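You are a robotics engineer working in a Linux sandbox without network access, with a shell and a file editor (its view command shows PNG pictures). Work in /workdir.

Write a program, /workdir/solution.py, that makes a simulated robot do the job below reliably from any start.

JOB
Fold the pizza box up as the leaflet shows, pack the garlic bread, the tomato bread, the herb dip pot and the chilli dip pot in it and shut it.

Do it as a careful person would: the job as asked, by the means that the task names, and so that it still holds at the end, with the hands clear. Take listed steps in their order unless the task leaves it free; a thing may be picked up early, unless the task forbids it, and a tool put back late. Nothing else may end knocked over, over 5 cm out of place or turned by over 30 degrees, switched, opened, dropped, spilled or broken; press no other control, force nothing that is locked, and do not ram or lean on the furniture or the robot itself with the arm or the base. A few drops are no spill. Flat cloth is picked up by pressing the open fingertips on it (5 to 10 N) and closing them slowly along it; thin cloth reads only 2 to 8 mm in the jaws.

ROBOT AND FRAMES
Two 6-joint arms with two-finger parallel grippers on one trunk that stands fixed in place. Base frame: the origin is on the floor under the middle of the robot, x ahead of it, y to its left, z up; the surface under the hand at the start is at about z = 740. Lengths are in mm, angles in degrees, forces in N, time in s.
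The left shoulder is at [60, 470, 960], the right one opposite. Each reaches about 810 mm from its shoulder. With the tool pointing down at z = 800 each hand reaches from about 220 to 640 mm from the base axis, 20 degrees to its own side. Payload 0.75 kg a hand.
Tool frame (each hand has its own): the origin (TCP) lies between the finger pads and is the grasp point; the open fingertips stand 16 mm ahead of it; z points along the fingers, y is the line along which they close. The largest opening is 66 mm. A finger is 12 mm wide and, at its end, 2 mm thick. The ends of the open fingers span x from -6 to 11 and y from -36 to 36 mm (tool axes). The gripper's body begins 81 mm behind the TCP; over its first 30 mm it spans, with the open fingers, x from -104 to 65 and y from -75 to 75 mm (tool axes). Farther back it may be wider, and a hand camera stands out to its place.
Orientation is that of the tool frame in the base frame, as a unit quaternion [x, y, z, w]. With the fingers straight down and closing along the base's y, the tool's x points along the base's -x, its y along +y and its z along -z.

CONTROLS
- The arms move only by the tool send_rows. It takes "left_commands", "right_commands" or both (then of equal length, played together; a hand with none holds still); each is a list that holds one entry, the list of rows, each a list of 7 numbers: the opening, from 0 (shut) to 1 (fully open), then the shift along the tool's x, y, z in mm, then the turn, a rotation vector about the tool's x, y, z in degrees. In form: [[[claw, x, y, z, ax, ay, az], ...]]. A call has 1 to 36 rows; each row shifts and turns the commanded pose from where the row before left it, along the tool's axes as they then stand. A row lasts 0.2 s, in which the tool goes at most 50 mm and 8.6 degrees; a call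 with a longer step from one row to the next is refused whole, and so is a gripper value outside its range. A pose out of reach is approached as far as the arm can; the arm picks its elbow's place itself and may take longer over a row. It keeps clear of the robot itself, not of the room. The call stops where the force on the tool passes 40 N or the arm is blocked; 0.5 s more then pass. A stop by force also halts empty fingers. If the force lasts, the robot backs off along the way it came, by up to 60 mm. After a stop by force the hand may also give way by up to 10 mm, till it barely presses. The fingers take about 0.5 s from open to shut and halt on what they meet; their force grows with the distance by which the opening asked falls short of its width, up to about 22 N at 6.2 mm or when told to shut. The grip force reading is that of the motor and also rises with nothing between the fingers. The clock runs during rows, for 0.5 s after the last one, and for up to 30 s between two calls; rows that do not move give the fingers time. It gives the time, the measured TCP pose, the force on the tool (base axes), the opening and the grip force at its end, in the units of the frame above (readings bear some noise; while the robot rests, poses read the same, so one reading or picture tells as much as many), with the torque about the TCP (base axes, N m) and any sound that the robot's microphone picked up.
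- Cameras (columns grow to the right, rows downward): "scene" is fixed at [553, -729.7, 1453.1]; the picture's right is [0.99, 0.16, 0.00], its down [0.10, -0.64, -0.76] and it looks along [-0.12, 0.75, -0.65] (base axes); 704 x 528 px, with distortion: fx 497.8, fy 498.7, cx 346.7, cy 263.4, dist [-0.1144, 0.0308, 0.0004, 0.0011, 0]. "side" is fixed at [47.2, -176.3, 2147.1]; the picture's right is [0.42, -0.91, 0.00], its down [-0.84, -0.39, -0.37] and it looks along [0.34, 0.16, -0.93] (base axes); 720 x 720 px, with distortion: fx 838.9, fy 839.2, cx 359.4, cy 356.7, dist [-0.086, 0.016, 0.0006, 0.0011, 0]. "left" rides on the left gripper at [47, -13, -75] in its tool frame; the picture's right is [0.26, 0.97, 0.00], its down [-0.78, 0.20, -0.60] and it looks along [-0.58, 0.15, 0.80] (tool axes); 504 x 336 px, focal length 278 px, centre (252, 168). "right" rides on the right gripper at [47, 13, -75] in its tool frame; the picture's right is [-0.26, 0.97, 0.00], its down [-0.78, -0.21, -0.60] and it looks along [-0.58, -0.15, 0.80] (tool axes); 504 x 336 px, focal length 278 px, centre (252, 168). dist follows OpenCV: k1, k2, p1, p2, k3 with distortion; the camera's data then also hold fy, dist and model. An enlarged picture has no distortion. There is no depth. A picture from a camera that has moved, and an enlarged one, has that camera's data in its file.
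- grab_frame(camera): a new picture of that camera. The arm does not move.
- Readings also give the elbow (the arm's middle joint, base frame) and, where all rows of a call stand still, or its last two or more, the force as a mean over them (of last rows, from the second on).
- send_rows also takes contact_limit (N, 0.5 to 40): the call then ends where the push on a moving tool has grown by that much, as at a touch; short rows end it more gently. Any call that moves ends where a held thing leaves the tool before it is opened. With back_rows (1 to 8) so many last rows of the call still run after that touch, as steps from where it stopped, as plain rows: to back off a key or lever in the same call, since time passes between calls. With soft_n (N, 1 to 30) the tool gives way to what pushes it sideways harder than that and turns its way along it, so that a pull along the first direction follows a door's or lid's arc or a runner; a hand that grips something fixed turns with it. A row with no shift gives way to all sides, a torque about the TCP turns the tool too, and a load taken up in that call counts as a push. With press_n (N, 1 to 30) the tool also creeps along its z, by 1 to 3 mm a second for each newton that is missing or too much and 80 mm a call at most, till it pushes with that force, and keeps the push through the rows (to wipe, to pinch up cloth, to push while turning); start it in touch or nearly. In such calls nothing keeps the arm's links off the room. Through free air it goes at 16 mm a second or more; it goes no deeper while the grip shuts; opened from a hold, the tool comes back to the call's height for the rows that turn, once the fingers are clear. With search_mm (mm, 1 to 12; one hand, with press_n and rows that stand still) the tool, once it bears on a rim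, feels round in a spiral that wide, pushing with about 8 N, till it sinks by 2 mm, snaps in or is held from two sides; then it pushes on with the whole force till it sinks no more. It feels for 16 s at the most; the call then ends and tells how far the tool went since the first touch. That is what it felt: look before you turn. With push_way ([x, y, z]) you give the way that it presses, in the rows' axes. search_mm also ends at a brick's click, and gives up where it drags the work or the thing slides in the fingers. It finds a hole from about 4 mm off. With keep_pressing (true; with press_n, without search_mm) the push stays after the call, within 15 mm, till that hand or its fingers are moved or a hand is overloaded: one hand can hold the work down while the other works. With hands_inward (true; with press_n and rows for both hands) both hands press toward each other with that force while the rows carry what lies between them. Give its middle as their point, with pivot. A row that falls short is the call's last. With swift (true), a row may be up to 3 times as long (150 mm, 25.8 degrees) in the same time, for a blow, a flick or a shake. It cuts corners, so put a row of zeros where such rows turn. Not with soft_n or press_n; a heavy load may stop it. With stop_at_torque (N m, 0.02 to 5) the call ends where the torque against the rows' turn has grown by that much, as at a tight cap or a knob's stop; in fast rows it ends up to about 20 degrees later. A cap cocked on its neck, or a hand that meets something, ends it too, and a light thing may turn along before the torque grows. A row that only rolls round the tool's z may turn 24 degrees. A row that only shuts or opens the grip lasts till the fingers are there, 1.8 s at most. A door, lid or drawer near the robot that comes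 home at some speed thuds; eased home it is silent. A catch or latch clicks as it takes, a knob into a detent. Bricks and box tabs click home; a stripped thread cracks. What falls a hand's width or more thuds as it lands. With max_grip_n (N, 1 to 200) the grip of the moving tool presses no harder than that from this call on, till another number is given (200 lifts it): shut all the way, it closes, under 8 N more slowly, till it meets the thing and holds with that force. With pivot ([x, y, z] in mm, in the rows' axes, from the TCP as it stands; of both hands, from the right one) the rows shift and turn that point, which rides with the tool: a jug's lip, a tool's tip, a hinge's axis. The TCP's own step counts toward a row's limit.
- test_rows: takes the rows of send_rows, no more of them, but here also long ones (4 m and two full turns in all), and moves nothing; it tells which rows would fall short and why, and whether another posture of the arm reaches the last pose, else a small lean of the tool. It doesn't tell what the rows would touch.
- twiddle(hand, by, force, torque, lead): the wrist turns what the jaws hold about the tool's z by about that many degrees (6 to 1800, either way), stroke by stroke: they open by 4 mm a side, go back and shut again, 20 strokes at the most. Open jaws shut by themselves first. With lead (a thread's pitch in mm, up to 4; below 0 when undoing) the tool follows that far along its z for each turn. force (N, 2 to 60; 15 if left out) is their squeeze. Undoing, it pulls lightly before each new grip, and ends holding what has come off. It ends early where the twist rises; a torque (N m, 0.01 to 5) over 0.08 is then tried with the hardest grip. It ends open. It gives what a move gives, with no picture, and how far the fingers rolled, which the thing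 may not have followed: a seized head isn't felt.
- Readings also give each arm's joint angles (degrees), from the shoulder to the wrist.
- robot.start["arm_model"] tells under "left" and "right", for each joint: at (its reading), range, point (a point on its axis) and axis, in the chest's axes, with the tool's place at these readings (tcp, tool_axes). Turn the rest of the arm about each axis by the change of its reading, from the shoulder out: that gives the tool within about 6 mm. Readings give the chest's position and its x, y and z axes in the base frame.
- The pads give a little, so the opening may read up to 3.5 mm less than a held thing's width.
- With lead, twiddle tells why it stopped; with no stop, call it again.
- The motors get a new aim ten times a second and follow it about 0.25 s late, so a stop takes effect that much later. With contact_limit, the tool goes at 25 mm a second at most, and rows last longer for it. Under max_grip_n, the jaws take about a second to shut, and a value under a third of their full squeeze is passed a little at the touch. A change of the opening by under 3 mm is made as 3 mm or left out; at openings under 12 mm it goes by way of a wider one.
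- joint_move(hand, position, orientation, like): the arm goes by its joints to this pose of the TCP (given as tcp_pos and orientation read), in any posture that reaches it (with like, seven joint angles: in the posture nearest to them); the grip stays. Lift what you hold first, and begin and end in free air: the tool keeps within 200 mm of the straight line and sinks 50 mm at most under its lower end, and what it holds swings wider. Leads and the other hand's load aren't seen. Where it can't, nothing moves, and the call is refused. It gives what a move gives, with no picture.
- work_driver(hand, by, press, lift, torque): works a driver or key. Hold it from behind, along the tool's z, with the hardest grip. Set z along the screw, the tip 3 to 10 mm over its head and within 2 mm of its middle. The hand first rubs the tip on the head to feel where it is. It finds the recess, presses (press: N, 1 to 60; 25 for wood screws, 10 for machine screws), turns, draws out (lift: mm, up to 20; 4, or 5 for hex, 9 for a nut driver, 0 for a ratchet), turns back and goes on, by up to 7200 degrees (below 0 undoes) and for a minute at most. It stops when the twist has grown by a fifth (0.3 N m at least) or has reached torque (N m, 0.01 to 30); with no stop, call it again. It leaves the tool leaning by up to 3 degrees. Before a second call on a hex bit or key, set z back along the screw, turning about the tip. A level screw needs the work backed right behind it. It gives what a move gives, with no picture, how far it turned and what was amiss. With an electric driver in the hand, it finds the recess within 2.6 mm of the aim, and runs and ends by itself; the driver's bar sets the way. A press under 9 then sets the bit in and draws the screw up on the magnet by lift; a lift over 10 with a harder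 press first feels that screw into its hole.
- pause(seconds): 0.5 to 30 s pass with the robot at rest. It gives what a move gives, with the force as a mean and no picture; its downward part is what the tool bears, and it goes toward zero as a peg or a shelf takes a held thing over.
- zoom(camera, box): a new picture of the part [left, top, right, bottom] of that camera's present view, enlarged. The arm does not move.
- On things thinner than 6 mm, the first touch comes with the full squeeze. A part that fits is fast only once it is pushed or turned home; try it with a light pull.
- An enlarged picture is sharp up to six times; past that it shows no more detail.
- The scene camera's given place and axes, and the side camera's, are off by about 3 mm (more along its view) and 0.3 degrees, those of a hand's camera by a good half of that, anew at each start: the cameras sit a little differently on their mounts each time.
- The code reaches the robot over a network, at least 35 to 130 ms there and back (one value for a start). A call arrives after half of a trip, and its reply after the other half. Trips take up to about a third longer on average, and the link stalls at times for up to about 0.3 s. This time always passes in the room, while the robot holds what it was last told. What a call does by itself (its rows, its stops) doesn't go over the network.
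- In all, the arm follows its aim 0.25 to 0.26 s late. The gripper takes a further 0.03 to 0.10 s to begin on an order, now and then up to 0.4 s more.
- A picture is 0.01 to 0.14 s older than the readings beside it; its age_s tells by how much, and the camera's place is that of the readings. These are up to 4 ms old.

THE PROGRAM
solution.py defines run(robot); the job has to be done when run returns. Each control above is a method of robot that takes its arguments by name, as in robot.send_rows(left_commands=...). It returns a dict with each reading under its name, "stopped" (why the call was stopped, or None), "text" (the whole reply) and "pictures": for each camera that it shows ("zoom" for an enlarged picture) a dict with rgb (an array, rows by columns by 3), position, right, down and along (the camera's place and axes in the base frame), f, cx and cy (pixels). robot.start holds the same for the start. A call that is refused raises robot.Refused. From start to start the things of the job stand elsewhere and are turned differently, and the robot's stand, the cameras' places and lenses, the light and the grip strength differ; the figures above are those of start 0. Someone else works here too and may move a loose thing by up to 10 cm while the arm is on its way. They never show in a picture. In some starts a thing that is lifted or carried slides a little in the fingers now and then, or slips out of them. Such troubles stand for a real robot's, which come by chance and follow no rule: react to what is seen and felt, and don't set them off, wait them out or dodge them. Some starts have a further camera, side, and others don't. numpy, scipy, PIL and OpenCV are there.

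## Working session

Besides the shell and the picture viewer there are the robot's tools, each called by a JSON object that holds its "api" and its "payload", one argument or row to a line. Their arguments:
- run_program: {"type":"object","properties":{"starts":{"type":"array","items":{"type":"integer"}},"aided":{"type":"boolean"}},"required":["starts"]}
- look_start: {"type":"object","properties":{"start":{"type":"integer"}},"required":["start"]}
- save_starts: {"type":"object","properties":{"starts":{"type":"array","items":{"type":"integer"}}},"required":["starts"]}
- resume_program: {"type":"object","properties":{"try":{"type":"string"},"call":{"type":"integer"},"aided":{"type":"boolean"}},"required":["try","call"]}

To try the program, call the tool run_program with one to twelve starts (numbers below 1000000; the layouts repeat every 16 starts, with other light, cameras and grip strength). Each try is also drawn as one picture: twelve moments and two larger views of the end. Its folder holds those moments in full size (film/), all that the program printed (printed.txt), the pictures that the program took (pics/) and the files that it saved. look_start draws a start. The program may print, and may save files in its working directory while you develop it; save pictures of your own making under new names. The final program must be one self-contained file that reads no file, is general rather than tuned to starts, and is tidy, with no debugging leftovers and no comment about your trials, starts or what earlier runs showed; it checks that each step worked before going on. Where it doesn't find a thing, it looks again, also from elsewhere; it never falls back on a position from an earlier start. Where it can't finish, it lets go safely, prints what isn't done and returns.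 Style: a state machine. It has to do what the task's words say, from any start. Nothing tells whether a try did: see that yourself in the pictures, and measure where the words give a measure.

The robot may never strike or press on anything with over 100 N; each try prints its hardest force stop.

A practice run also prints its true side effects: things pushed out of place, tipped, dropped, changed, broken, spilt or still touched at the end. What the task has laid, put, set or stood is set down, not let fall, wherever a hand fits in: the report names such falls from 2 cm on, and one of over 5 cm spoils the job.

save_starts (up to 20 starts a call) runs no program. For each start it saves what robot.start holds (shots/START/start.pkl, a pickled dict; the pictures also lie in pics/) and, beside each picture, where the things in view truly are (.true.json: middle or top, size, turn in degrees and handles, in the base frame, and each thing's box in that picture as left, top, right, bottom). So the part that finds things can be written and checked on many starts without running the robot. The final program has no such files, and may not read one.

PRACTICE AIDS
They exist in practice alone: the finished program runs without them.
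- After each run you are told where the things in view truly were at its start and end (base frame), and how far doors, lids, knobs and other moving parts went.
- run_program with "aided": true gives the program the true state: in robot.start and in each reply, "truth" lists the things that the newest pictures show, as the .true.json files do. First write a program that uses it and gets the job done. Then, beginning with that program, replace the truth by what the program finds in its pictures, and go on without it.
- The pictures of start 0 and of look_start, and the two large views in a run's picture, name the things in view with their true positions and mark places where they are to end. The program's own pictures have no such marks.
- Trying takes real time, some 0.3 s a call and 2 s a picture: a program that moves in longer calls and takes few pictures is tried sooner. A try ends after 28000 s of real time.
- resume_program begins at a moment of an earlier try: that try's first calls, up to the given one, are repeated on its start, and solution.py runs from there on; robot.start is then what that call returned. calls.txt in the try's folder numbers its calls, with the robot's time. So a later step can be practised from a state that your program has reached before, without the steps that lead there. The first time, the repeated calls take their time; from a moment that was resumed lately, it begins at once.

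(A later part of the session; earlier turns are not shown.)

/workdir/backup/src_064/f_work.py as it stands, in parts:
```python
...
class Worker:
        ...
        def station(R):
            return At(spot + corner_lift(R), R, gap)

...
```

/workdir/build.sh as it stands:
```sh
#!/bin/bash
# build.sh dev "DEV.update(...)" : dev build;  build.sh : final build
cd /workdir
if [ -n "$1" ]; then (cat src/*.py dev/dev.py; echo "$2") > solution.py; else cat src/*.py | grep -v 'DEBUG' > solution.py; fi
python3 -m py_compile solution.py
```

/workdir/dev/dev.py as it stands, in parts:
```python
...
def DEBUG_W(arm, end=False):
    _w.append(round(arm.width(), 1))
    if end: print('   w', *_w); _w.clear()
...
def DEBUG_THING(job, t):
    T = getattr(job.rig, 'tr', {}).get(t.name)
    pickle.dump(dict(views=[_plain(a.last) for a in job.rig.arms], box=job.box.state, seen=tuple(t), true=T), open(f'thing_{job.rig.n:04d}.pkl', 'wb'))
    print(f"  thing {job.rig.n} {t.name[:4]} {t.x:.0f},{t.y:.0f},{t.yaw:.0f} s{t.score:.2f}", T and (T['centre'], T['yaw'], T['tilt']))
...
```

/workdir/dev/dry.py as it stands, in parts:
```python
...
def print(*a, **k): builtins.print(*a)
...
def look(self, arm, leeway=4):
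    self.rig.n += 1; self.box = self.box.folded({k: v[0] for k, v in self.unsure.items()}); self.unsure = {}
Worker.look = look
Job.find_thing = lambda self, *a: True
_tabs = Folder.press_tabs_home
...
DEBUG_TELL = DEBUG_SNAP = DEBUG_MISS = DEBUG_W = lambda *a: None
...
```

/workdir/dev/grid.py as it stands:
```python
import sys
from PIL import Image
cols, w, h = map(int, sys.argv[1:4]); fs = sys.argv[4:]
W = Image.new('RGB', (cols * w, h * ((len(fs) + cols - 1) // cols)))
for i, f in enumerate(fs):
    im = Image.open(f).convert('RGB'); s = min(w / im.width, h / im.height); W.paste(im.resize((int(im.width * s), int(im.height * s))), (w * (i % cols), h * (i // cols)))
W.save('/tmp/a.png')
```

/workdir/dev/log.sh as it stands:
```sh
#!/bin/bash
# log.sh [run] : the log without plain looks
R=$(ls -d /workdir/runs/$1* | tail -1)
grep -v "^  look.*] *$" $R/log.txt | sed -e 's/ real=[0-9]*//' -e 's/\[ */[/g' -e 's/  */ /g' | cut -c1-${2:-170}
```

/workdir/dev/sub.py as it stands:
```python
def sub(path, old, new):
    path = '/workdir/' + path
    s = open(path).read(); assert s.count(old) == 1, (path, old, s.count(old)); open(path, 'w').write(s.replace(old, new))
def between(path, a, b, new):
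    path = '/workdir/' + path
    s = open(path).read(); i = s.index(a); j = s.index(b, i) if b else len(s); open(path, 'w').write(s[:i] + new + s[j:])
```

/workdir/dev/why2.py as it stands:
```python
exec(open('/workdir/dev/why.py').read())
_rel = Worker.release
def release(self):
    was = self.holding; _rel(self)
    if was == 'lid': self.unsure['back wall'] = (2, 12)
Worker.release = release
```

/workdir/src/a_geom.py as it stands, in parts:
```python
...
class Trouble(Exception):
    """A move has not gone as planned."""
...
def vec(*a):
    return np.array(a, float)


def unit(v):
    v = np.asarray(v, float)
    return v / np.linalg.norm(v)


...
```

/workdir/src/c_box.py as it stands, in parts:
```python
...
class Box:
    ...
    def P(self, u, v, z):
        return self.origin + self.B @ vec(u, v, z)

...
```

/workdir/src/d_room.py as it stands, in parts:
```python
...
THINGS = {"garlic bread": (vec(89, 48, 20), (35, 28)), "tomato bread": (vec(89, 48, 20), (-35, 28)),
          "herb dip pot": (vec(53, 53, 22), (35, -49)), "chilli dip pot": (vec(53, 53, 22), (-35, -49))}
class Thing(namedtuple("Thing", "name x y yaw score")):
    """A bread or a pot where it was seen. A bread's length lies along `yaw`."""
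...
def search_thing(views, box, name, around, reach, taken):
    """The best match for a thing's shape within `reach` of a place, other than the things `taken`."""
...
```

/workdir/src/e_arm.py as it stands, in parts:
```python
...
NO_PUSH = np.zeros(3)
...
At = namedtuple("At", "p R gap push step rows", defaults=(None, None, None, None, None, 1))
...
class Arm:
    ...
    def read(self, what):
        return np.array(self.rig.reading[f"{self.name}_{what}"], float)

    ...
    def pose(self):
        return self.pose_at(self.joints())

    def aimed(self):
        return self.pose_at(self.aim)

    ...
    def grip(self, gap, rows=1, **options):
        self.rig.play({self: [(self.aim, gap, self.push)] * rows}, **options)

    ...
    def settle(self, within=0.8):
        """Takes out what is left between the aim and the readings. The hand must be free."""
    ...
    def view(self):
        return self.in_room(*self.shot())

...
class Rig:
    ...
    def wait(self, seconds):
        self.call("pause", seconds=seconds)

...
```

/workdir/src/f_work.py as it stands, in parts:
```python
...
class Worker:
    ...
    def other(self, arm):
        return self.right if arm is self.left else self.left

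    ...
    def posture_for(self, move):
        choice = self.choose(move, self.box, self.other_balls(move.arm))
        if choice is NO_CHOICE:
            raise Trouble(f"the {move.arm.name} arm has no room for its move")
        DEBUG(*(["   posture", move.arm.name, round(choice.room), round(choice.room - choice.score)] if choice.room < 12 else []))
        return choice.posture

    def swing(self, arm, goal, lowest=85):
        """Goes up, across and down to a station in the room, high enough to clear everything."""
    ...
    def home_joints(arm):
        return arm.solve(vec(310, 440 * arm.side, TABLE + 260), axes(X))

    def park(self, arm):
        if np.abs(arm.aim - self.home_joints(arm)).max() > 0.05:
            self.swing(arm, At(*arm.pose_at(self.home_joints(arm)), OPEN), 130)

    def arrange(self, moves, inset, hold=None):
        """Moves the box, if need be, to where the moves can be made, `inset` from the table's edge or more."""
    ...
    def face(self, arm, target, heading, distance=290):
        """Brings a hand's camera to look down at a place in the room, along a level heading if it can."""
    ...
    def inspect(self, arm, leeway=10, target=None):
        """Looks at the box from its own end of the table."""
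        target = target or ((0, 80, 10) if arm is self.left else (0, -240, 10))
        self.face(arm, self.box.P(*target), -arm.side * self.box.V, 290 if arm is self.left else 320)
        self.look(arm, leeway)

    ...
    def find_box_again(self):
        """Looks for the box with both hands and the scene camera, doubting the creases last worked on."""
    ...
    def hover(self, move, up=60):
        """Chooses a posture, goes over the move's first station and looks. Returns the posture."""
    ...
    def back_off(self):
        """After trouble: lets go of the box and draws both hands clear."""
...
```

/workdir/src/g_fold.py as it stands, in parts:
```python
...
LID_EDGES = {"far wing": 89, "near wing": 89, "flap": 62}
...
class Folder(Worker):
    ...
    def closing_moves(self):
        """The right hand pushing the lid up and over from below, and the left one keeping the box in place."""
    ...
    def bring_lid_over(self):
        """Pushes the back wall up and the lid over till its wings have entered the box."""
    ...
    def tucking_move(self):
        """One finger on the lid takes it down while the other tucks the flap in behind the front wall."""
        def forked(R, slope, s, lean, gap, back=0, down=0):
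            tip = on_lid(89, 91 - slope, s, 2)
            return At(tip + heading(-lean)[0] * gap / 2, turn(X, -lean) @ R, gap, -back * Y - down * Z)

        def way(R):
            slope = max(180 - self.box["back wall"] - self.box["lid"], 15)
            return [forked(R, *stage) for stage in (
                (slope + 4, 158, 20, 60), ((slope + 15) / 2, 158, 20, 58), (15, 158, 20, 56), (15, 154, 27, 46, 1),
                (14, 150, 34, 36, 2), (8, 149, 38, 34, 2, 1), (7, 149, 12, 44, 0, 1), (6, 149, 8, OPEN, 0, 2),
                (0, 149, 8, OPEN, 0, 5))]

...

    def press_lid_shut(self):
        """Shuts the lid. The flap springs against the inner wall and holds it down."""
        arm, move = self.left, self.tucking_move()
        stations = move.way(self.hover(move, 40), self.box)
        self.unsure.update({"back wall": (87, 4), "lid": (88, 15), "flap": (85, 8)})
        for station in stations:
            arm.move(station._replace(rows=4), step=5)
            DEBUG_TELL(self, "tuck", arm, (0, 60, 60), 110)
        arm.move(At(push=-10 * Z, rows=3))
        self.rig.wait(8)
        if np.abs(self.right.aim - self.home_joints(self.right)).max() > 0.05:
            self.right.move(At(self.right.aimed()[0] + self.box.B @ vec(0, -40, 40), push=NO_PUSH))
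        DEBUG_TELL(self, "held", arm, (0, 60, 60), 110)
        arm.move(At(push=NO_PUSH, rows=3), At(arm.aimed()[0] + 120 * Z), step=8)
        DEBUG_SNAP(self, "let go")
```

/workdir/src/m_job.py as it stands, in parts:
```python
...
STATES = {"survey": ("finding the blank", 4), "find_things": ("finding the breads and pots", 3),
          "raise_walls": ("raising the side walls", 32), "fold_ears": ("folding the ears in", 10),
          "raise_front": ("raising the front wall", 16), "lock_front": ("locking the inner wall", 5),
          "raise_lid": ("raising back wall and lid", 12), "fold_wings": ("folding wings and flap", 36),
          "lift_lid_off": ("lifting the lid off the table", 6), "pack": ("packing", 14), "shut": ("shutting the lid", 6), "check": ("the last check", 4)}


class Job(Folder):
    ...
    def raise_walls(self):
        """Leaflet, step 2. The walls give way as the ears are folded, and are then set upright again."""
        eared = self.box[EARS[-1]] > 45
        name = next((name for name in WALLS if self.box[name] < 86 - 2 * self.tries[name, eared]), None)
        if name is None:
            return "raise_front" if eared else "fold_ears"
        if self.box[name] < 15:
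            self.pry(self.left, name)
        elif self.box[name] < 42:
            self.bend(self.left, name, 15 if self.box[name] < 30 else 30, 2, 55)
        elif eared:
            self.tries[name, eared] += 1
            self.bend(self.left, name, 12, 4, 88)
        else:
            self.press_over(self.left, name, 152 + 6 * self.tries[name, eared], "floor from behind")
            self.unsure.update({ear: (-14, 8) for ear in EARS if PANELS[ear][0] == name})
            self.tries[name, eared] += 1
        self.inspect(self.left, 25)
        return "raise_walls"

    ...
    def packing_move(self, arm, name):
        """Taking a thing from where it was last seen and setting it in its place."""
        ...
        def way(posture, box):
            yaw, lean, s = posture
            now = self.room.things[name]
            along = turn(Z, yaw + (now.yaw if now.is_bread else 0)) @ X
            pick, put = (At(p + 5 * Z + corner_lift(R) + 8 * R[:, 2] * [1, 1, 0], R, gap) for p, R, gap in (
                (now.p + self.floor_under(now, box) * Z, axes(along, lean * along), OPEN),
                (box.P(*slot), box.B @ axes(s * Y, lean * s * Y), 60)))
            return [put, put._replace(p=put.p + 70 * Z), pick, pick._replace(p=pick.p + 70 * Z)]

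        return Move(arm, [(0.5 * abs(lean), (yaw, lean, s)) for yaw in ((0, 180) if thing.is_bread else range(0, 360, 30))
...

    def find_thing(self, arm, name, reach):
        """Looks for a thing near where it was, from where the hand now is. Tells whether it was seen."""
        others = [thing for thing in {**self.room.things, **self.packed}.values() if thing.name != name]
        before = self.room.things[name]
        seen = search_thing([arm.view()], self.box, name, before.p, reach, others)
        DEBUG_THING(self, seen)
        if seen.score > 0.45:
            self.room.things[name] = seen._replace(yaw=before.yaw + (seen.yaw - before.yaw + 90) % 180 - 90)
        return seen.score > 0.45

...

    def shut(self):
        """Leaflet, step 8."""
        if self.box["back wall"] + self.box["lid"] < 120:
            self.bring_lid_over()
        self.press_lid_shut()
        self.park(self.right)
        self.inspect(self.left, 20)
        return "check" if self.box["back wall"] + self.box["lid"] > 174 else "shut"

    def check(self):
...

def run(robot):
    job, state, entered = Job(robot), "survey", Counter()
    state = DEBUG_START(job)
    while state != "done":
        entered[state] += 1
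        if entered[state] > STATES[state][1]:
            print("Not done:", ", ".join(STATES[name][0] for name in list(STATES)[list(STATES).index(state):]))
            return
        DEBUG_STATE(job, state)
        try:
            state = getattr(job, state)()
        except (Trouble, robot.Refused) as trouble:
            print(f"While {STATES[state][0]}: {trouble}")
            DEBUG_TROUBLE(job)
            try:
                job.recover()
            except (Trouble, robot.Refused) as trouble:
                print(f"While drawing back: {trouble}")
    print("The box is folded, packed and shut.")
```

```bash
cd /workdir && python3 - <<'E'
exec(open('dev/sub.py').read())
sub('src/m_job.py', '''    def shut(self):
        """Leaflet, step 8."""
        if self.box["back wall"] + self.box["lid"] < 120:
            self.bring_lid_over()
        self.press_lid_shut()
        self.park(self.right)
        self.inspect(self.left, 20)
        return "check" if self.box["back wall"] + self.box["lid"] > 174 else "shut"
''', '''    def swing_lid(self):
        """Leaflet, step 8, till the lid stands ajar."""
        if self.box["back wall"] + self.box["lid"] < 120:
            self.bring_lid_over()
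        return "shut"

    def shut(self):
        """The rest of step 8."""
        self.press_lid_shut()
        self.park(self.right)
        self.inspect(self.left, 20)
        return "check" if self.box["back wall"] + self.box["lid"] > 170 else "swing_lid"
''')
sub('src/m_job.py', '''        if name is None:
            return "shut"
''', '''        if name is None:
            return "swing_lid"
''')
sub('src/m_job.py', '''"pack": ("packing", 14), "shut"''', '''"pack": ("packing", 14),
          "swing_lid": ("bringing the lid over", 6), "shut"''')
E
EXTRA=/workdir/dev/why2.py python3 dev/dry.py 075_start0 424 2>&1 | cut -c1-150 | tail -5; ./build.sh dev "DEV.update(max_trouble=0, resume=('075_start0',424)); STATES['swing_lid'] = ('swinging', 1)"
```

```text
   pinch the front wall 8
   pinch the front wall 8
== shut @636 t=400 cpu=4 [375. 200.   0.]
== check @655 t=432 cpu=4 [375. 200.   0.]
The box is folded, packed and shut.
```

{"api": "resume_program", "payload": {
  "try": "075_start0",
  "call": 424,
  "aided": true
}}

```text
start 0: the program ran to its end; ended at 1303 s after 172 calls; force stops 0; side effects: tomato bread is still touched; picture: runs/093_start0/film.png
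truly, at the start (base frame, mm): pizza box middle [421.0, 93.0, 741.0], turned 170.0 degrees; garlic bread middle [545.0, 350.0, 750.0], turned -57.0 degrees; pizza box inside top [421.0, 91.0, 743.0], turned 170.0 degrees; tomato bread middle [670.0, 433.0, 750.0], turned -63.0 degrees; herb dip pot middle [491.0, -306.0, 751.0], turned -114.0 degrees; chilli dip pot middle [623.0, -308.0, 751.0], turned -76.0 degrees; pizza box right front ear middle [328.0, 233.0, 741.0], turned to -0.0 degrees (shut 90.0, open 0.0); pizza box front wall middle [441.0, 212.0, 741.0], turned to -0.0 degrees (shut 90.0, open 0.0); pizza box wall top middle [446.0, 239.0, 741.0], turned to -0.0 degrees (shut 90.0, open 0.0); pizza box inner wall middle [450.0, 265.0, 741.0], turned to 0.0 degrees (shut 90.0, open 0.0); pizza box right side middle [307.0, 112.0, 741.0], turned to 0.0 degrees (shut 90.0, open 0.0); pizza box lid middle [382.0, -140.0, 741.0], turned to 0.0 degrees (shut 90.0, open 0.0); pizza box right lid wing middle [277.0, -126.0, 741.0], turned to 0.0 degrees (shut 90.0, open 0.0); pizza box back wall middle [401.0, -26.0, 741.0], turned to -0.0 degrees (shut 90.0, open 0.0); pizza box right back ear middle [287.0, -7.0, 741.0], turned to 0.0 degrees (shut 90.0, open 0.0); pizza box lid flap middle [364.0, -250.0, 741.0], turned to 0.0 degrees (shut 90.0, open 0.0)
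truly, at the end (base frame, mm): pizza box middle [370.0, 55.0, 741.0], turned -178.0 degrees; garlic bread middle [402.0, 83.0, 753.0], turned -178.0 degrees; pizza box inside top [370.0, 53.0, 743.0], turned -178.0 degrees; tomato bread middle [695.0, 406.0, 747.0], turned -68.0 degrees; herb dip pot middle [491.0, -306.0, 751.0], turned -114.0 degrees; chilli dip pot middle [623.0, -308.0, 751.0], turned -76.0 degrees; pump barrel middle [405.0, -492.0, 794.0], turned -90.0 degrees; pump plunger middle [405.0, -438.0, 811.0], turned -90.0 degrees; pump barrel middle [405.0, -382.0, 794.0], turned -90.0 degrees; pump plunger middle [405.0, -548.0, 811.0], turned -90.0 degrees; pizza box lid flap middle [379.0, -254.0, 848.0], turned to 72.5 degrees (shut 90.0, open 0.0); pizza box right lid wing middle [292.0, -170.0, 811.0], turned to 97.7 degrees (shut 90.0, open 0.0); pizza box leaflet middle [739.0, 76.0, 873.0], turned -89.0 degrees; pizza box lid middle [376.0, -172.0, 793.0], turned to 2.6 degrees (shut 90.0, open 0.0); sauce jar middle [570.0, -545.0, 780.0], turned -93.0 degrees; pizza box left front ear middle [430.0, 150.0, 766.0], turned to 89.6 degrees (shut 90.0, open 0.0)
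truly, parts that move: pizza box right front ear turns from 90 (shut) to 0 (open) degrees: -0 at the start, -0 to 89.6 on the way, 89.6 at the end; pizza box front wall turns from 90 (shut) to 0 (open) degrees: -0 at the start, -0 to 89.6 on the way, 89.5 at the end; pizza box wall top turns from 90 (shut) to 0 (open) degrees: -0 at the start, -0 to 84.4 on the way, 82.6 at the end; pizza box inner wall turns from 90 (shut) to 0 (open) degrees: 0 at the start, 0 to 97.1 on the way, 96.5 at the end; pizza box right side turns from 90 (shut) to 0 (open) degrees: 0 at the start, 0 to 91.5 on the way, 91.2 at the end; pizza box lid turns from 90 (shut) to 0 (open) degrees: 0 at the start, -2.2 to 13.7 on the way, 2.6 at the end; pizza box right lid wing turns from 90 (shut) to 0 (open) degrees: 0 at the start, 0 to 172 on the way, 97.7 at the end; pizza box back wall turns from 90 (shut) to 0 (open) degrees: -0 at the start, -0 to 71.2 on the way, 19.9 at the end
While packing: the fingers have missed the tomato bread
HALT
```

```bash
cd /workdir && dev/log.sh 093 200 | tail -28; cd runs/093_start0/pics; F=$(ls *left.png | tail -3); python3 ../../../dev/grid.py 3 440 300 $F; ls .. | grep state | tr '\n' ' '
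```

```text
 look 517 r 0.98/248 [419.8 156.3 0.9] err [1.8 1.3 -0.1] nWg 104/103
== fold_wings @517 t=1142
 w 2.2
 look 528 r 0.99/273 [418.6 155.5 1.3] err [1.6 0.5 0.3] flap 79/73
== fold_wings @528 t=1176
== lift_lid_off @528 t=1176
 look 532 r 0.94/337 [418.4 157.2 1.4] err [1.4 2.2 0.4] BW 3/1 lid -1/1
slide [418.4 157.2 1.4] to [375. 65. 0.]
 pinch the front wall 8.7
 pinch the wing 2.2
 snap 552 propping [370. 54. 2.] tip 2 fW 89 FW 90 IW 96 BW 71 lid -2 flap 72
 snap 556 lowered [370. 55. 2.] tip 0 fW 89 FW 90 IW 96 BW 24 lid 14 flap 72
== lift_lid_off @557 t=1238
 look 561 r 0.96/266 [370.2 56.8 1.5] err [0.2 1.8 -0.5] BW 19/20 lid 4/3 flap 75/72
== pack @561 t=1250
 thing 564 garl 550,352,34 s0.92 ([545.0, 350.0, 750.0], -57.0, 0)
 thing 566 garl 549,352,33 s0.78 ([545.0, 350.0, 750.0], -57.0, 0)
 w 42.6
 w 39.8
 thing 584 garl 404,83,92 s0.79 ([402.0, 83.0, 753.0], -178.0, 0)
== pack @584 t=1284
 thing 586 toma 675,436,28 s0.91 ([670.0, 433.0, 750.0], -63.0, 0)
 thing 588 toma 682,424,25 s0.55 ([682.0, 416.0, 750.0], -65.0, 0)
 w 14.0
While packing: the fingers have missed the tomato bread
 at pack
 snap 596 trouble [370. 55. 2.] tip 0 lid 3 flap 72
HALT
state_424.pkl state_444.pkl state_469.pkl state_479.pkl state_496.pkl state_507.pkl state_517.pkl state_528.pkl state_557.pkl state_561.pkl state_584.pkl 
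```

View /tmp/a.png

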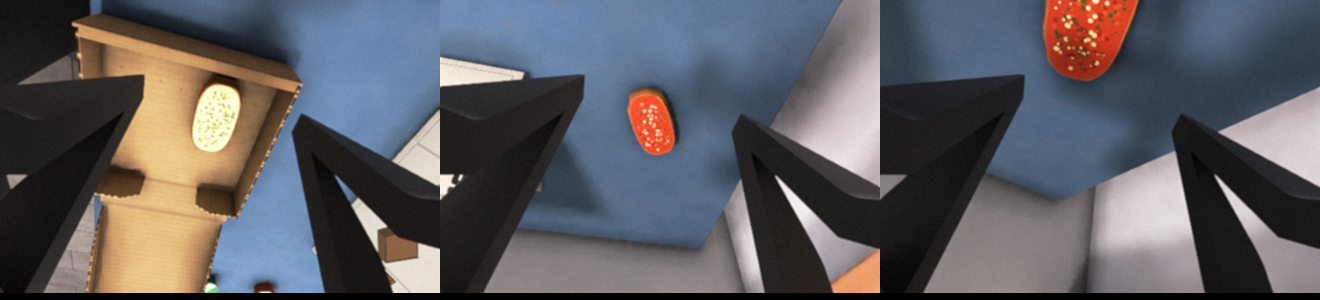

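```bash
cd /workdir && python3 - <<'E'
exec(open('dev/sub.py').read())
sub('src/m_job.py', """            return [put, put._replace(p=put.p + 70 * Z), pick, pick._replace(p=pick.p + 70 * Z)]
""", """            watch = pick._replace(p=pick.p + 40 * Z - 40 * pick.R[:, 2] - 35 * along)
            return [put, put._replace(p=put.p + 70 * Z), pick, watch]
""")
between('src/m_job.py', '    def find_thing(self', '    def swing_lid(self', '''    def find_thing(self, arm, name, reach, least=0.45):
        """Looks for a thing near where it was. Returns how far from there it is seen: infinite if it is not."""
        others = [thing for thing in {**self.room.things, **self.packed}.values() if thing.name != name]
        before = self.room.things[name]
        seen = search_thing([arm.view()], self.box, name, before.p, reach, others)
        DEBUG_THING(self, seen)
        if seen.score < least:
            return np.inf
        self.room.things[name] = seen._replace(yaw=before.yaw + (seen.yaw - before.yaw + 90) % 180 - 90)
        return np.linalg.norm(seen.p - before.p)

    def close_in(self, arm, name, way):
        """Brings the fingers right over a thing, looking till two looks agree. Tells whether they did."""
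        self.swing(arm, way()[3])
        if self.find_thing(arm, name, 30) > 20:
            return False
        for _ in range(3):
            pick = way()[2]
            arm.move(pick._replace(p=pick.p + 27 * Z))
            arm.settle()
            shift = self.find_thing(arm, name, 24, 0.25)
            if not 4 < shift < 15:
                return shift <= 4
        return False

    def pack(self):
        """Sets the next thing in the box."""
        name = next((name for name in THINGS if name not in self.packed), None)
        if name is None:
            return "swing_lid"
        thing = self.room.things[name]
        arm = self.left if thing.is_bread else self.right
        self.release()
        self.park(self.other(arm))
        self.face(arm, thing.p, unit((thing.p - arm.shoulder) * [1, 1, 0]), 300)
        if self.find_thing(arm, name, 130) == np.inf:
            raise Trouble(f"the {name} is not where it was")
        move = self.packing_move(arm, name)
        self.arrange([move], 95)
        self.park(self.other(arm))
        posture = self.posture_for(move)
        if not self.close_in(arm, name, lambda: move.way(posture, self.box)):
            return "pack"
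        put, over_put, pick, _ = move.way(posture, self.box)
        arm.move(pick._replace(p=pick.p + 20 * Z), pick, step=6)
        arm.grip(0, 3, max_grip_n=4 if thing.is_bread else 12)
        width = arm.width()
        DEBUG_W(arm, True)
        if not 34 < width < 58:
            raise Trouble(f"the fingers have missed the {name}")
        arm.move(At(pick.p + 30 * Z), step=10, max_grip_n=5.5 if thing.is_bread else 14)
        self.carrying = self.room.things.pop(name)
        try:
            self.swing(arm, over_put._replace(gap=0), 75)
            arm.move(At(put.p + 15 * Z), step=12)
            arm.settle()
            arm.move(At(put.p), step=4)
        finally:
            self.room.things[name] = self.carrying._replace(x=arm.pose()[0][0], y=arm.pose()[0][1], yaw=self.box.yaw + 90)
        DEBUG_W(arm, True)
        arm.grip(width + 10, 3)
        arm.move(At(over_put.p), max_grip_n=200)
        self.face(arm, self.box.P(*THINGS[name][1], 20), -arm.side * self.box.V, 260)
        self.look(arm, 10)
        if self.find_thing(arm, name, 30) < 20:
            self.packed[name] = self.room.things.pop(name)
        return "pack"

''')
sub('dev/dry.py', "Job.find_thing = lambda self, *a: True", "Job.find_thing = lambda self, *a: 0")
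E
sed -n '/def swing_lid/,+3p' src/m_job.py; grep -c "def swing_lid" src/m_job.py; EXTRA=/workdir/dev/why2.py python3 dev/dry.py 093_start0 561 2>&1 | cut -c1-150 | tail -15; ./build.sh dev "DEV.update(max_trouble=0, resume=('075_start0',424)); STATES['swing_lid'] = ('swinging', 1)"
```

```text
    def swing_lid(self):
        """Leaflet, step 8, till the lid stands ajar."""
        if self.box["back wall"] + self.box["lid"] < 120:
            self.bring_lid_over()
1
resume 093_start0 561
== pack @561 t=0 cpu=0 [370.2  56.8   1.5]
== pack @575 t=26 cpu=0 [370.2  56.8   1.5]
     limits run run high 13
== pack @588 t=53 cpu=1 [370.2  56.8   1.5]
== pack @602 t=81 cpu=1 [370.2  56.8   1.5]
== pack @615 t=102 cpu=1 [370.2  56.8   1.5]
== swing_lid @615 t=102 cpu=1 [370.2  56.8   1.5]
slide [370.2  56.8   1.5] to [375. 185.   0.]
   pinch the front wall 8
   pinch the front wall 8
== shut @640 t=152 cpu=1 [375. 185.   0.]
== check @659 t=183 cpu=2 [375. 185.   0.]
The box is folded, packed and shut.
```

{"api": "resume_program", "payload": {
  "try": "075_start0",
  "call": 424,
  "aided": true
}}

```text
start 0: the program ran to its end; ended at 1529 s after 319 calls; force stops 0; side effects: none; picture: runs/094_start0/film.png
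truly, at the start (base frame, mm): pizza box middle [421.0, 93.0, 741.0], turned 170.0 degrees; garlic bread middle [545.0, 350.0, 750.0], turned -57.0 degrees; pizza box inside top [421.0, 91.0, 743.0], turned 170.0 degrees; tomato bread middle [670.0, 433.0, 750.0], turned -63.0 degrees; herb dip pot middle [491.0, -306.0, 751.0], turned -114.0 degrees; chilli dip pot middle [623.0, -308.0, 751.0], turned -76.0 degrees; pizza box right front ear middle [328.0, 233.0, 741.0], turned to -0.0 degrees (shut 90.0, open 0.0); pizza box front wall middle [441.0, 212.0, 741.0], turned to -0.0 degrees (shut 90.0, open 0.0); pizza box wall top middle [446.0, 239.0, 741.0], turned to -0.0 degrees (shut 90.0, open 0.0); pizza box inner wall middle [450.0, 265.0, 741.0], turned to 0.0 degrees (shut 90.0, open 0.0); pizza box right side middle [307.0, 112.0, 741.0], turned to 0.0 degrees (shut 90.0, open 0.0); pizza box lid middle [382.0, -140.0, 741.0], turned to 0.0 degrees (shut 90.0, open 0.0); pizza box right lid wing middle [277.0, -126.0, 741.0], turned to 0.0 degrees (shut 90.0, open 0.0); pizza box back wall middle [401.0, -26.0, 741.0], turned to -0.0 degrees (shut 90.0, open 0.0); pizza box right back ear middle [287.0, -7.0, 741.0], turned to 0.0 degrees (shut 90.0, open 0.0); pizza box lid flap middle [364.0, -250.0, 741.0], turned to 0.0 degrees (shut 90.0, open 0.0)
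truly, at the end (base frame, mm): pizza box middle [378.0, 179.0, 741.0], turned -178.0 degrees; garlic bread middle [412.0, 205.0, 753.0], turned -178.0 degrees; pizza box inside top [378.0, 178.0, 743.0], turned -178.0 degrees; tomato bread middle [342.0, 204.0, 753.0], turned 3.0 degrees; herb dip pot middle [415.0, 125.0, 754.0], turned 158.0 degrees; chilli dip pot middle [346.0, 131.0, 754.0], turned -14.0 degrees; pump barrel middle [405.0, -492.0, 794.0], turned -90.0 degrees; pump plunger middle [405.0, -438.0, 811.0], turned -90.0 degrees; pump barrel middle [405.0, -382.0, 794.0], turned -90.0 degrees; pump plunger middle [405.0, -548.0, 811.0], turned -90.0 degrees; pizza box wall top middle [375.0, 273.0, 790.0], turned to 81.3 degrees (shut 90.0, open 0.0); pizza box front wall middle [374.0, 276.0, 766.0], turned to 89.5 degrees (shut 90.0, open 0.0); pizza box inner wall middle [375.0, 269.0, 767.0], turned to 97.7 degrees (shut 90.0, open 0.0); pizza box lid flap middle [375.0, 265.0, 765.0], turned to 86.6 degrees (shut 90.0, open 0.0); pizza box left front ear middle [437.0, 275.0, 766.0], turned to 89.6 degrees (shut 90.0, open 0.0); pizza box lid middle [378.0, 173.0, 787.0], turned to 93.3 degrees (shut 90.0, open 0.0)
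truly, parts that move: pizza box right front ear turns from 90 (shut) to 0 (open) degrees: -0 at the start, -0 to 90.7 on the way, 89.6 at the end; pizza box front wall turns from 90 (shut) to 0 (open) degrees: -0 at the start, -0 to 90.5 on the way, 89.5 at the end; pizza box wall top turns from 90 (shut) to 0 (open) degrees: -0 at the start, -0 to 84.3 on the way, 81.3 at the end; pizza box inner wall turns from 90 (shut) to 0 (open) degrees: 0 at the start, 0 to 98.5 on the way, 97.7 at the end; pizza box right side turns from 90 (shut) to 0 (open) degrees: 0 at the start, 0 to 91.5 on the way, 91 at the end; pizza box lid turns from 90 (shut) to 0 (open) degrees: 0 at the start, -2.4 to 93.3 on the way, 93.3 at the end; pizza box right lid wing turns from 90 (shut) to 0 (open) degrees: 0 at the start, 0 to 171.7 on the way, 97.7 at the end; pizza box back wall turns from 90 (shut) to 0 (open) degrees: -0 at the start, -0 to 90.6 on the way, 88.1 at the end
The box is folded, packed and shut.
```

```bash
cd /workdir && cp -r src backup/src_094; dev/log.sh 094 200 | sed -n '/== pack/,$p' | sed -e 's/FW [0-9]* WT [0-9]* IW [0-9]* //' -e 's/[nf]\(W\|FE\) [0-9]* //g' | cut -c1-150; cd runs/094_start0/pics; F=$(ls *zoom.png | tail -10 | sed -n '1p;3p;4p;5p;9p;10p'); python3 ../../../dev/grid.py 3 400 330 $F
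```

```text
== pack @583 t=1284
 thing 586 garl 550,353,35 s0.91 ([545.0, 350.0, 750.0], -57.0, 0)
 thing 588 garl 549,352,32 s0.92 ([545.0, 350.0, 750.0], -57.0, 0)
 thing 591 garl 548,352,33 s0.77 ([545.0, 350.0, 750.0], -57.0, 0)
 w 42.6
 w 40.0
 thing 604 garl 404,83,92 s0.79 ([401.0, 83.0, 753.0], -178.0, 0)
== pack @604 t=1316
 thing 606 toma 674,436,28 s0.91 ([670.0, 433.0, 750.0], -63.0, 0)
 thing 608 toma 674,436,26 s0.90 ([670.0, 433.0, 750.0], -63.0, 0)
 thing 613 toma 700,394,32 s0.20 ([697.0, 391.0, 750.0], -68.0, 0)
== pack @613 t=1327
 thing 615 toma 702,393,24 s0.91 ([697.0, 391.0, 750.0], -68.0, 0)
 posture left 9 13
 thing 617 toma 701,394,21 s0.86 ([697.0, 391.0, 750.0], -68.0, 0)
 thing 622 toma 700,394,21 s0.73 ([697.0, 391.0, 750.0], -68.0, 0)
 w 42.3
 w 39.8
 thing 636 toma 334,82,92 s0.83 ([331.0, 82.0, 753.0], 3.0, 0)
== pack @636 t=1363
 thing 639 herb 490,-304,0 s0.91 ([491.0, -306.0, 751.0], -114.0, 0)
 thing 641 herb 488,-302,0 s0.87 ([491.0, -306.0, 751.0], -114.0, 0)
 thing 645 herb 489,-303,0 s0.79 ([491.0, -306.0, 751.0], -114.0, 0)
 w 49.0
 w 48.7
 thing 659 herb 406,7,0 s0.86 ([404.0, 2.0, 754.0], 158.0, 0)
== pack @659 t=1398
 thing 661 chil 620,-306,0 s0.92 ([623.0, -308.0, 751.0], -76.0, 0)
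 thing 663 chil 620,-306,0 s0.89 ([623.0, -308.0, 751.0], -76.0, 0)
 thing 668 chil 620,-306,0 s0.78 ([623.0, -308.0, 751.0], -76.0, 0)
 w 51.5
 w 51.5
 thing 682 chil 338,14,0 s0.79 ([334.0, 7.0, 754.0], -15.0, 0)
== pack @682 t=1427
== swing_lid @682 t=1427
slide [369.5 60.3 1.8] to [375. 185. 0.]
 pinch the front wall 8.7
 pinch the front wall 8.7
 snap 704 wall up [373. 180. 0.] tip 0 BW 90 lid 19
 snap 711 ajar [378. 181. 2.] tip 0 BW 91 lid 61 fWg 102 flap 72
== shut @711 t=1480
 look 713 l 0.94/67 [380.6 186.1 2.2] err [2.6 5.1 0.2] BW 90/91 lid 62/62
716 tuck [378. 181. 2.] nBE 91 fBE 92 BW 91 lid 63 nWg 98 fWg 102 flap 72 | p[0.1 62.6 128.8] d[0.1 -1.4 4.5] w59.9 F[-0. -1. 2.]
718 tuck [378. 181. 2.] nBE 91 fBE 91 BW 90 lid 66 nWg 98 flap 72 | p[-0.3 74.4 103.2] d[-0.3 -1.8 4.1] w57.1 F[0. -0. 2.]
720 tuck [378. 181. 2.] nBE 91 fBE 91 BW 90 lid 73 nWg 98 flap 72 | p[0.8 79.4 86.8] d[0.8 -1.7 4.1] w57.1 F[0. -1. 3.]
722 tuck [379. 180. 2.] nBE 90 fBE 90 BW 89 lid 75 nWg 98 flap 81 | p[1.3 70.5 84.3] d[1.3 -0.9 3.4] w46.2 F[0. -0. 2.]
724 tuck [379. 180. 2.] nBE 89 fBE 89 BW 86 lid 79 nWg 98 flap 102 | p[0.9 62.6 82.3] d[0.9 -0.1 4.7] w36.1 F[0. 1. 2.]
726 tuck [378. 179. 2.] nBE 89 fBE 89 BW 87 lid 84 flap 105 | p[0.8 64.4 66.3] d[0.8 1.1 4.6] w34.2 F[1. 2. 2.]
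728 tuck [378. 179. 2.] nBE 89 fBE 89 BW 87 lid 85 flap 91 | p[1.8 70.3 69.9] d[1.8 -1.5 4.9] w44.5 F[-3. 3. 3.]
730 tuck [378. 179. 2.] nBE 89 fBE 89 BW 87 lid 86 flap 91 | p[1.2 80.8 66.2] d[1.2 -2.5 3.7] w65.8 F[-2. 1. 2.]
732 tuck [378. 179. 2.] nBE 90 fBE 90 BW 88 lid 91 flap 88 | p[-1.7 84.5 48.9] d[-1.7 0.1 2. ] w65.8 F[0. -1. 4.]
736 held [378. 179. 2.] nBE 90 fBE 91 BW 89 lid 93 flap 87 | p[-4.9 89.3 42.8] d[-4.9 5. -4.1] w65.8 F[1. 1. 3.]
 snap 739 let go [378. 179. 2.] tip 0 BW 88 lid 93 fWg 102 flap 87
 look 742 l 0.99/188 [380.8 186.1 2.1] err [2.8 7.1 0.1] BW 91 lid 86/93 flap 84/87
== check @742 t=1524
The box is folded, packed and shut.
```

View /tmp/a.png

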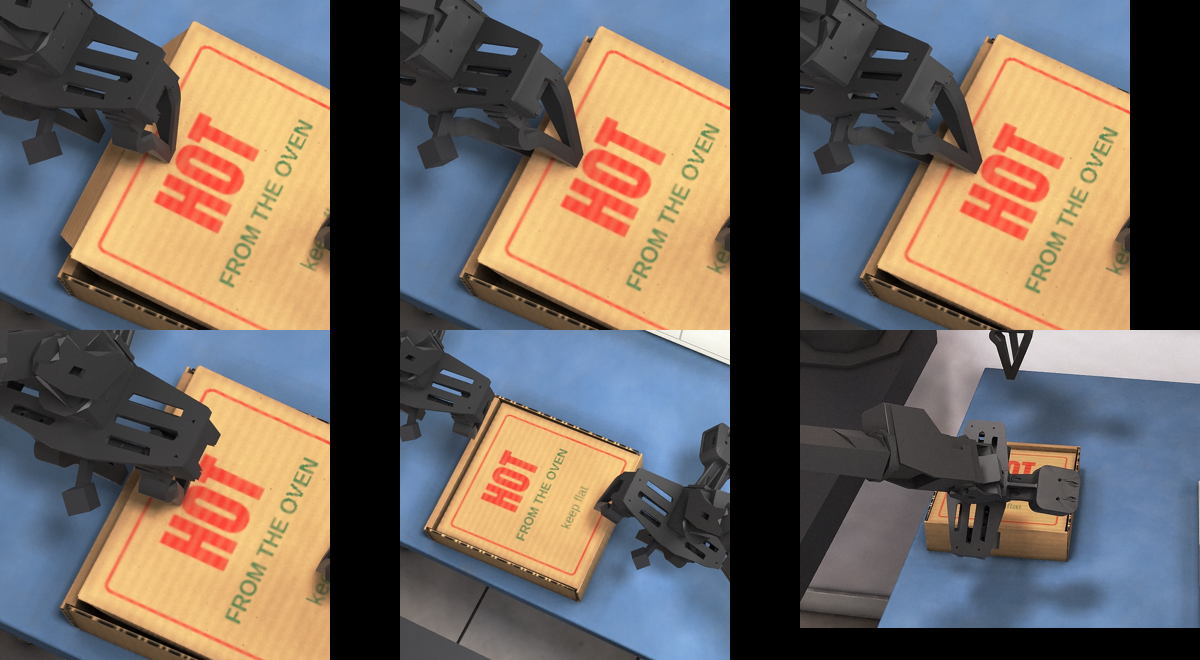

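```bash
cd /workdir && python3 - <<'E'
exec(open('dev/sub.py').read())
# closing
between('src/g_fold.py', '    def press_lid_shut(self):', '        arm.move(At(push=NO_PUSH, rows=3), At(arm.aimed()[0] + 120 * Z), step=8)', '''    def back_up_lid(self):
        """Puts the right hand behind a lid that stands ajar, so that the box cannot slide away."""
        behind = self.closing_moves()[2].way(None, self.box)[-1]._replace(push=NO_PUSH)
        self.swing(self.right, behind._replace(p=behind.p + self.box.B @ vec(0, -50, 40)))
        self.unsure.update({"back wall": (88, 4), "lid": (max(self.box["lid"], 60), 10)})
        self.right.move(behind, step=8)

    def press_lid_shut(self):
        """Shuts the lid. The flap springs against the inner wall and holds it down."""
        arm, move = self.left, self.tucking_move()
        posture = self.hover(move, 40)
        if self.box["back wall"] + self.box["lid"] < 138:
            self.unsure.update({"back wall": (60, 25), "lid": (35, 20), "near wing": (90, 12), "far wing": (90, 12)})
            raise Trouble("the wings have not entered the box")
        stations = move.way(posture, self.box)
        self.unsure.update({"back wall": (87, 4), "lid": (90, 15), "flap": (85, 15)})
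        arm.move(*(station._replace(rows=5) for station in stations[:6]), step=5)
        DEBUG_TELL(self, "tuck", arm, (0, 60, 60), 110)
        arm.move(*(station._replace(rows=4) for station in stations[6:]), At(push=-7 * Z, rows=3), step=5)
        self.rig.wait(8)
        self.right.move(At(self.right.aimed()[0] + self.box.B @ vec(0, -40, 40), push=NO_PUSH))
''')
sub('src/g_fold.py', '''            slope = max(180 - self.box["back wall"] - self.box["lid"], 15)
            return [forked(R, *stage) for stage in (
                (slope + 4, 158, 20, 60), ((slope + 15) / 2, 158, 20, 58), (15, 158, 20, 56), (15, 154, 27, 46, 1),
                (14, 150, 34, 36, 2), (8, 149, 38, 34, 2, 1),''', '''            slope = max(180 - self.box["back wall"] - self.box["lid"], 15)
            s = np.interp(self.box["flap"], [35, 70], [174, 159])
            return [forked(R, *stage) for stage in (
                (slope + 4, s, 20, 60), ((slope + 15) / 2, s, 20, 58), (15, s, 20, 56), (15, 153, 27, 46, 1),
                (14, 147, 34, 36, 2), (8, 146, 38, 34, 2, 1),''')
between('src/m_job.py', '    def swing_lid(self):', 'def run(robot):', '''    def put_back(self):
        """Sets a thing that is still in the fingers down where it was taken from."""
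        (arm, thing, pick), self.carrying = self.carrying, None
        if arm.width() < 30:
            self.room.things[thing.name] = thing._replace(x=arm.pose()[0][0], y=arm.pose()[0][1])
            return
        with suppress(Trouble):
            self.swing(arm, pick._replace(p=pick.p + 30 * Z, gap=0), 75)
            arm.move(At(pick.p), step=5)
        self.room.things[thing.name] = thing

    def swing_lid(self):
        """Leaflet, step 8, till the lid stands ajar."""
        if self.box["back wall"] + self.box["lid"] >= 135:
            self.back_up_lid()
        elif min(self.box["near wing"], self.box["far wing"]) < 82:
            return "fold_wings"
        else:
            self.bring_lid_over()
        return "shut"

    def is_shut(self):
        return self.box["back wall"] + self.box["lid"] > 171 and min(self.box[name] for name in LID_EDGES) > 60

    def shut(self):
        """The rest of step 8."""
        if self.is_parked(self.right):
            return "check" if self.is_shut() else "swing_lid"
        self.press_lid_shut()
        self.park(self.right)
        self.inspect(self.left, 20)
        return "shut"

    def check(self):
        """Sees from the other side that the lid stays shut with the hands clear."""
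        self.park(self.left)
        self.rig.wait(5)
        self.unsure.update({"lid": (self.box["lid"], 12), **{name: (self.box[name], 15) for name in LID_EDGES}})
        self.inspect(self.right, 15, (0, 0, 40))
        self.park(self.right)
        return "done" if self.is_shut() else "swing_lid"

    def recover(self):
        """Lets go, draws the hands clear and sees how the box now stands."""
        if self.carrying:
            self.put_back()
        self.back_off()
        if self.room.edge is not None:
            self.find_box_again()

    def give_up(self, state):
        for step in (self.back_off, lambda: self.park(self.left), lambda: self.park(self.right)):
            with suppress(Trouble, self.rig.robot.Refused):
                step()
        names = list(STATES)
        print("Not done:", ", ".join(STATES[name][0] for name in names[names.index(state):]))


''')
sub('src/m_job.py', '''            print("Not done:", ", ".join(STATES[name][0] for name in list(STATES)[list(STATES).index(state):]))
            return
''', '''            return job.give_up(state)
''')
sub('src/m_job.py', '''        self.carrying = self.room.things.pop(name)
        try:
            self.swing(arm, over_put._replace(gap=0), 75)
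            arm.move(At(put.p + 15 * Z), step=12)
            arm.settle()
            arm.move(At(put.p), step=4)
        finally:
            self.room.things[name] = self.carrying._replace(x=arm.pose()[0][0], y=arm.pose()[0][1], yaw=self.box.yaw + 90)
        DEBUG_W(arm, True)
''', '''        self.swing(arm, over_put._replace(gap=0), 75)
        arm.move(At(put.p + 15 * Z), step=12)
        arm.settle()
        arm.move(At(put.p), step=4)
        self.carrying = None
        self.room.things[name] = Thing(name, *self.box.P(*THINGS[name][1], 0)[:2], self.box.yaw + 90, 1)
        DEBUG_W(arm, True)
''')
sub('src/m_job.py', '''        arm.move(At(pick.p + 30 * Z), step=10, max_grip_n''', '''        self.carrying = arm, self.room.things.pop(name), pick
        arm.move(At(pick.p + 30 * Z), step=10, max_grip_n''')
sub('src/m_job.py', '"shut": ("shutting the lid", 6)', '"shut": ("shutting the lid", 12)')
sub('src/f_work.py', '''    def park(self, arm):
        if np.abs(arm.aim - self.home_joints(arm)).max() > 0.05:
''', '''    def is_parked(self, arm):
        return np.abs(arm.aim - self.home_joints(arm)).max() < 0.05

    def park(self, arm):
        if not self.is_parked(arm):
''')
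sub('src/f_work.py', "            if np.abs(arm.aim - self.home_joints(arm)).max() > 0.05:", "            if not self.is_parked(arm):")
E
sed -n '/def press_lid_shut/,$p' src/g_fold.py; EXTRA=/workdir/dev/why2.py python3 dev/dry.py 093_start0 561 2>&1 | cut -c1-150 | tail -8; ./build.sh dev "DEV.update(max_trouble=4)"
```

```text
    def press_lid_shut(self):
        """Shuts the lid. The flap springs against the inner wall and holds it down."""
        arm, move = self.left, self.tucking_move()
        posture = self.hover(move, 40)
        if self.box["back wall"] + self.box["lid"] < 138:
            self.unsure.update({"back wall": (60, 25), "lid": (35, 20), "near wing": (90, 12), "far wing": (90, 12)})
            raise Trouble("the wings have not entered the box")
        stations = move.way(posture, self.box)
        self.unsure.update({"back wall": (87, 4), "lid": (90, 15), "flap": (85, 15)})
        arm.move(*(station._replace(rows=5) for station in stations[:6]), step=5)
        DEBUG_TELL(self, "tuck", arm, (0, 60, 60), 110)
        arm.move(*(station._replace(rows=4) for station in stations[6:]), At(push=-7 * Z, rows=3), step=5)
        self.rig.wait(8)
        self.right.move(At(self.right.aimed()[0] + self.box.B @ vec(0, -40, 40), push=NO_PUSH))
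        arm.move(At(push=NO_PUSH, rows=3), At(arm.aimed()[0] + 120 * Z), step=8)
        DEBUG_SNAP(self, "let go")
== swing_lid @615 t=102 cpu=1 [370.2  56.8   1.5]
slide [370.2  56.8   1.5] to [375. 185.   0.]
   pinch the front wall 8
   pinch the front wall 8
== shut @640 t=152 cpu=2 [375. 185.   0.]
== shut @651 t=180 cpu=2 [375. 185.   0.]
== check @651 t=180 cpu=2 [375. 185.   0.]
The box is folded, packed and shut.
```

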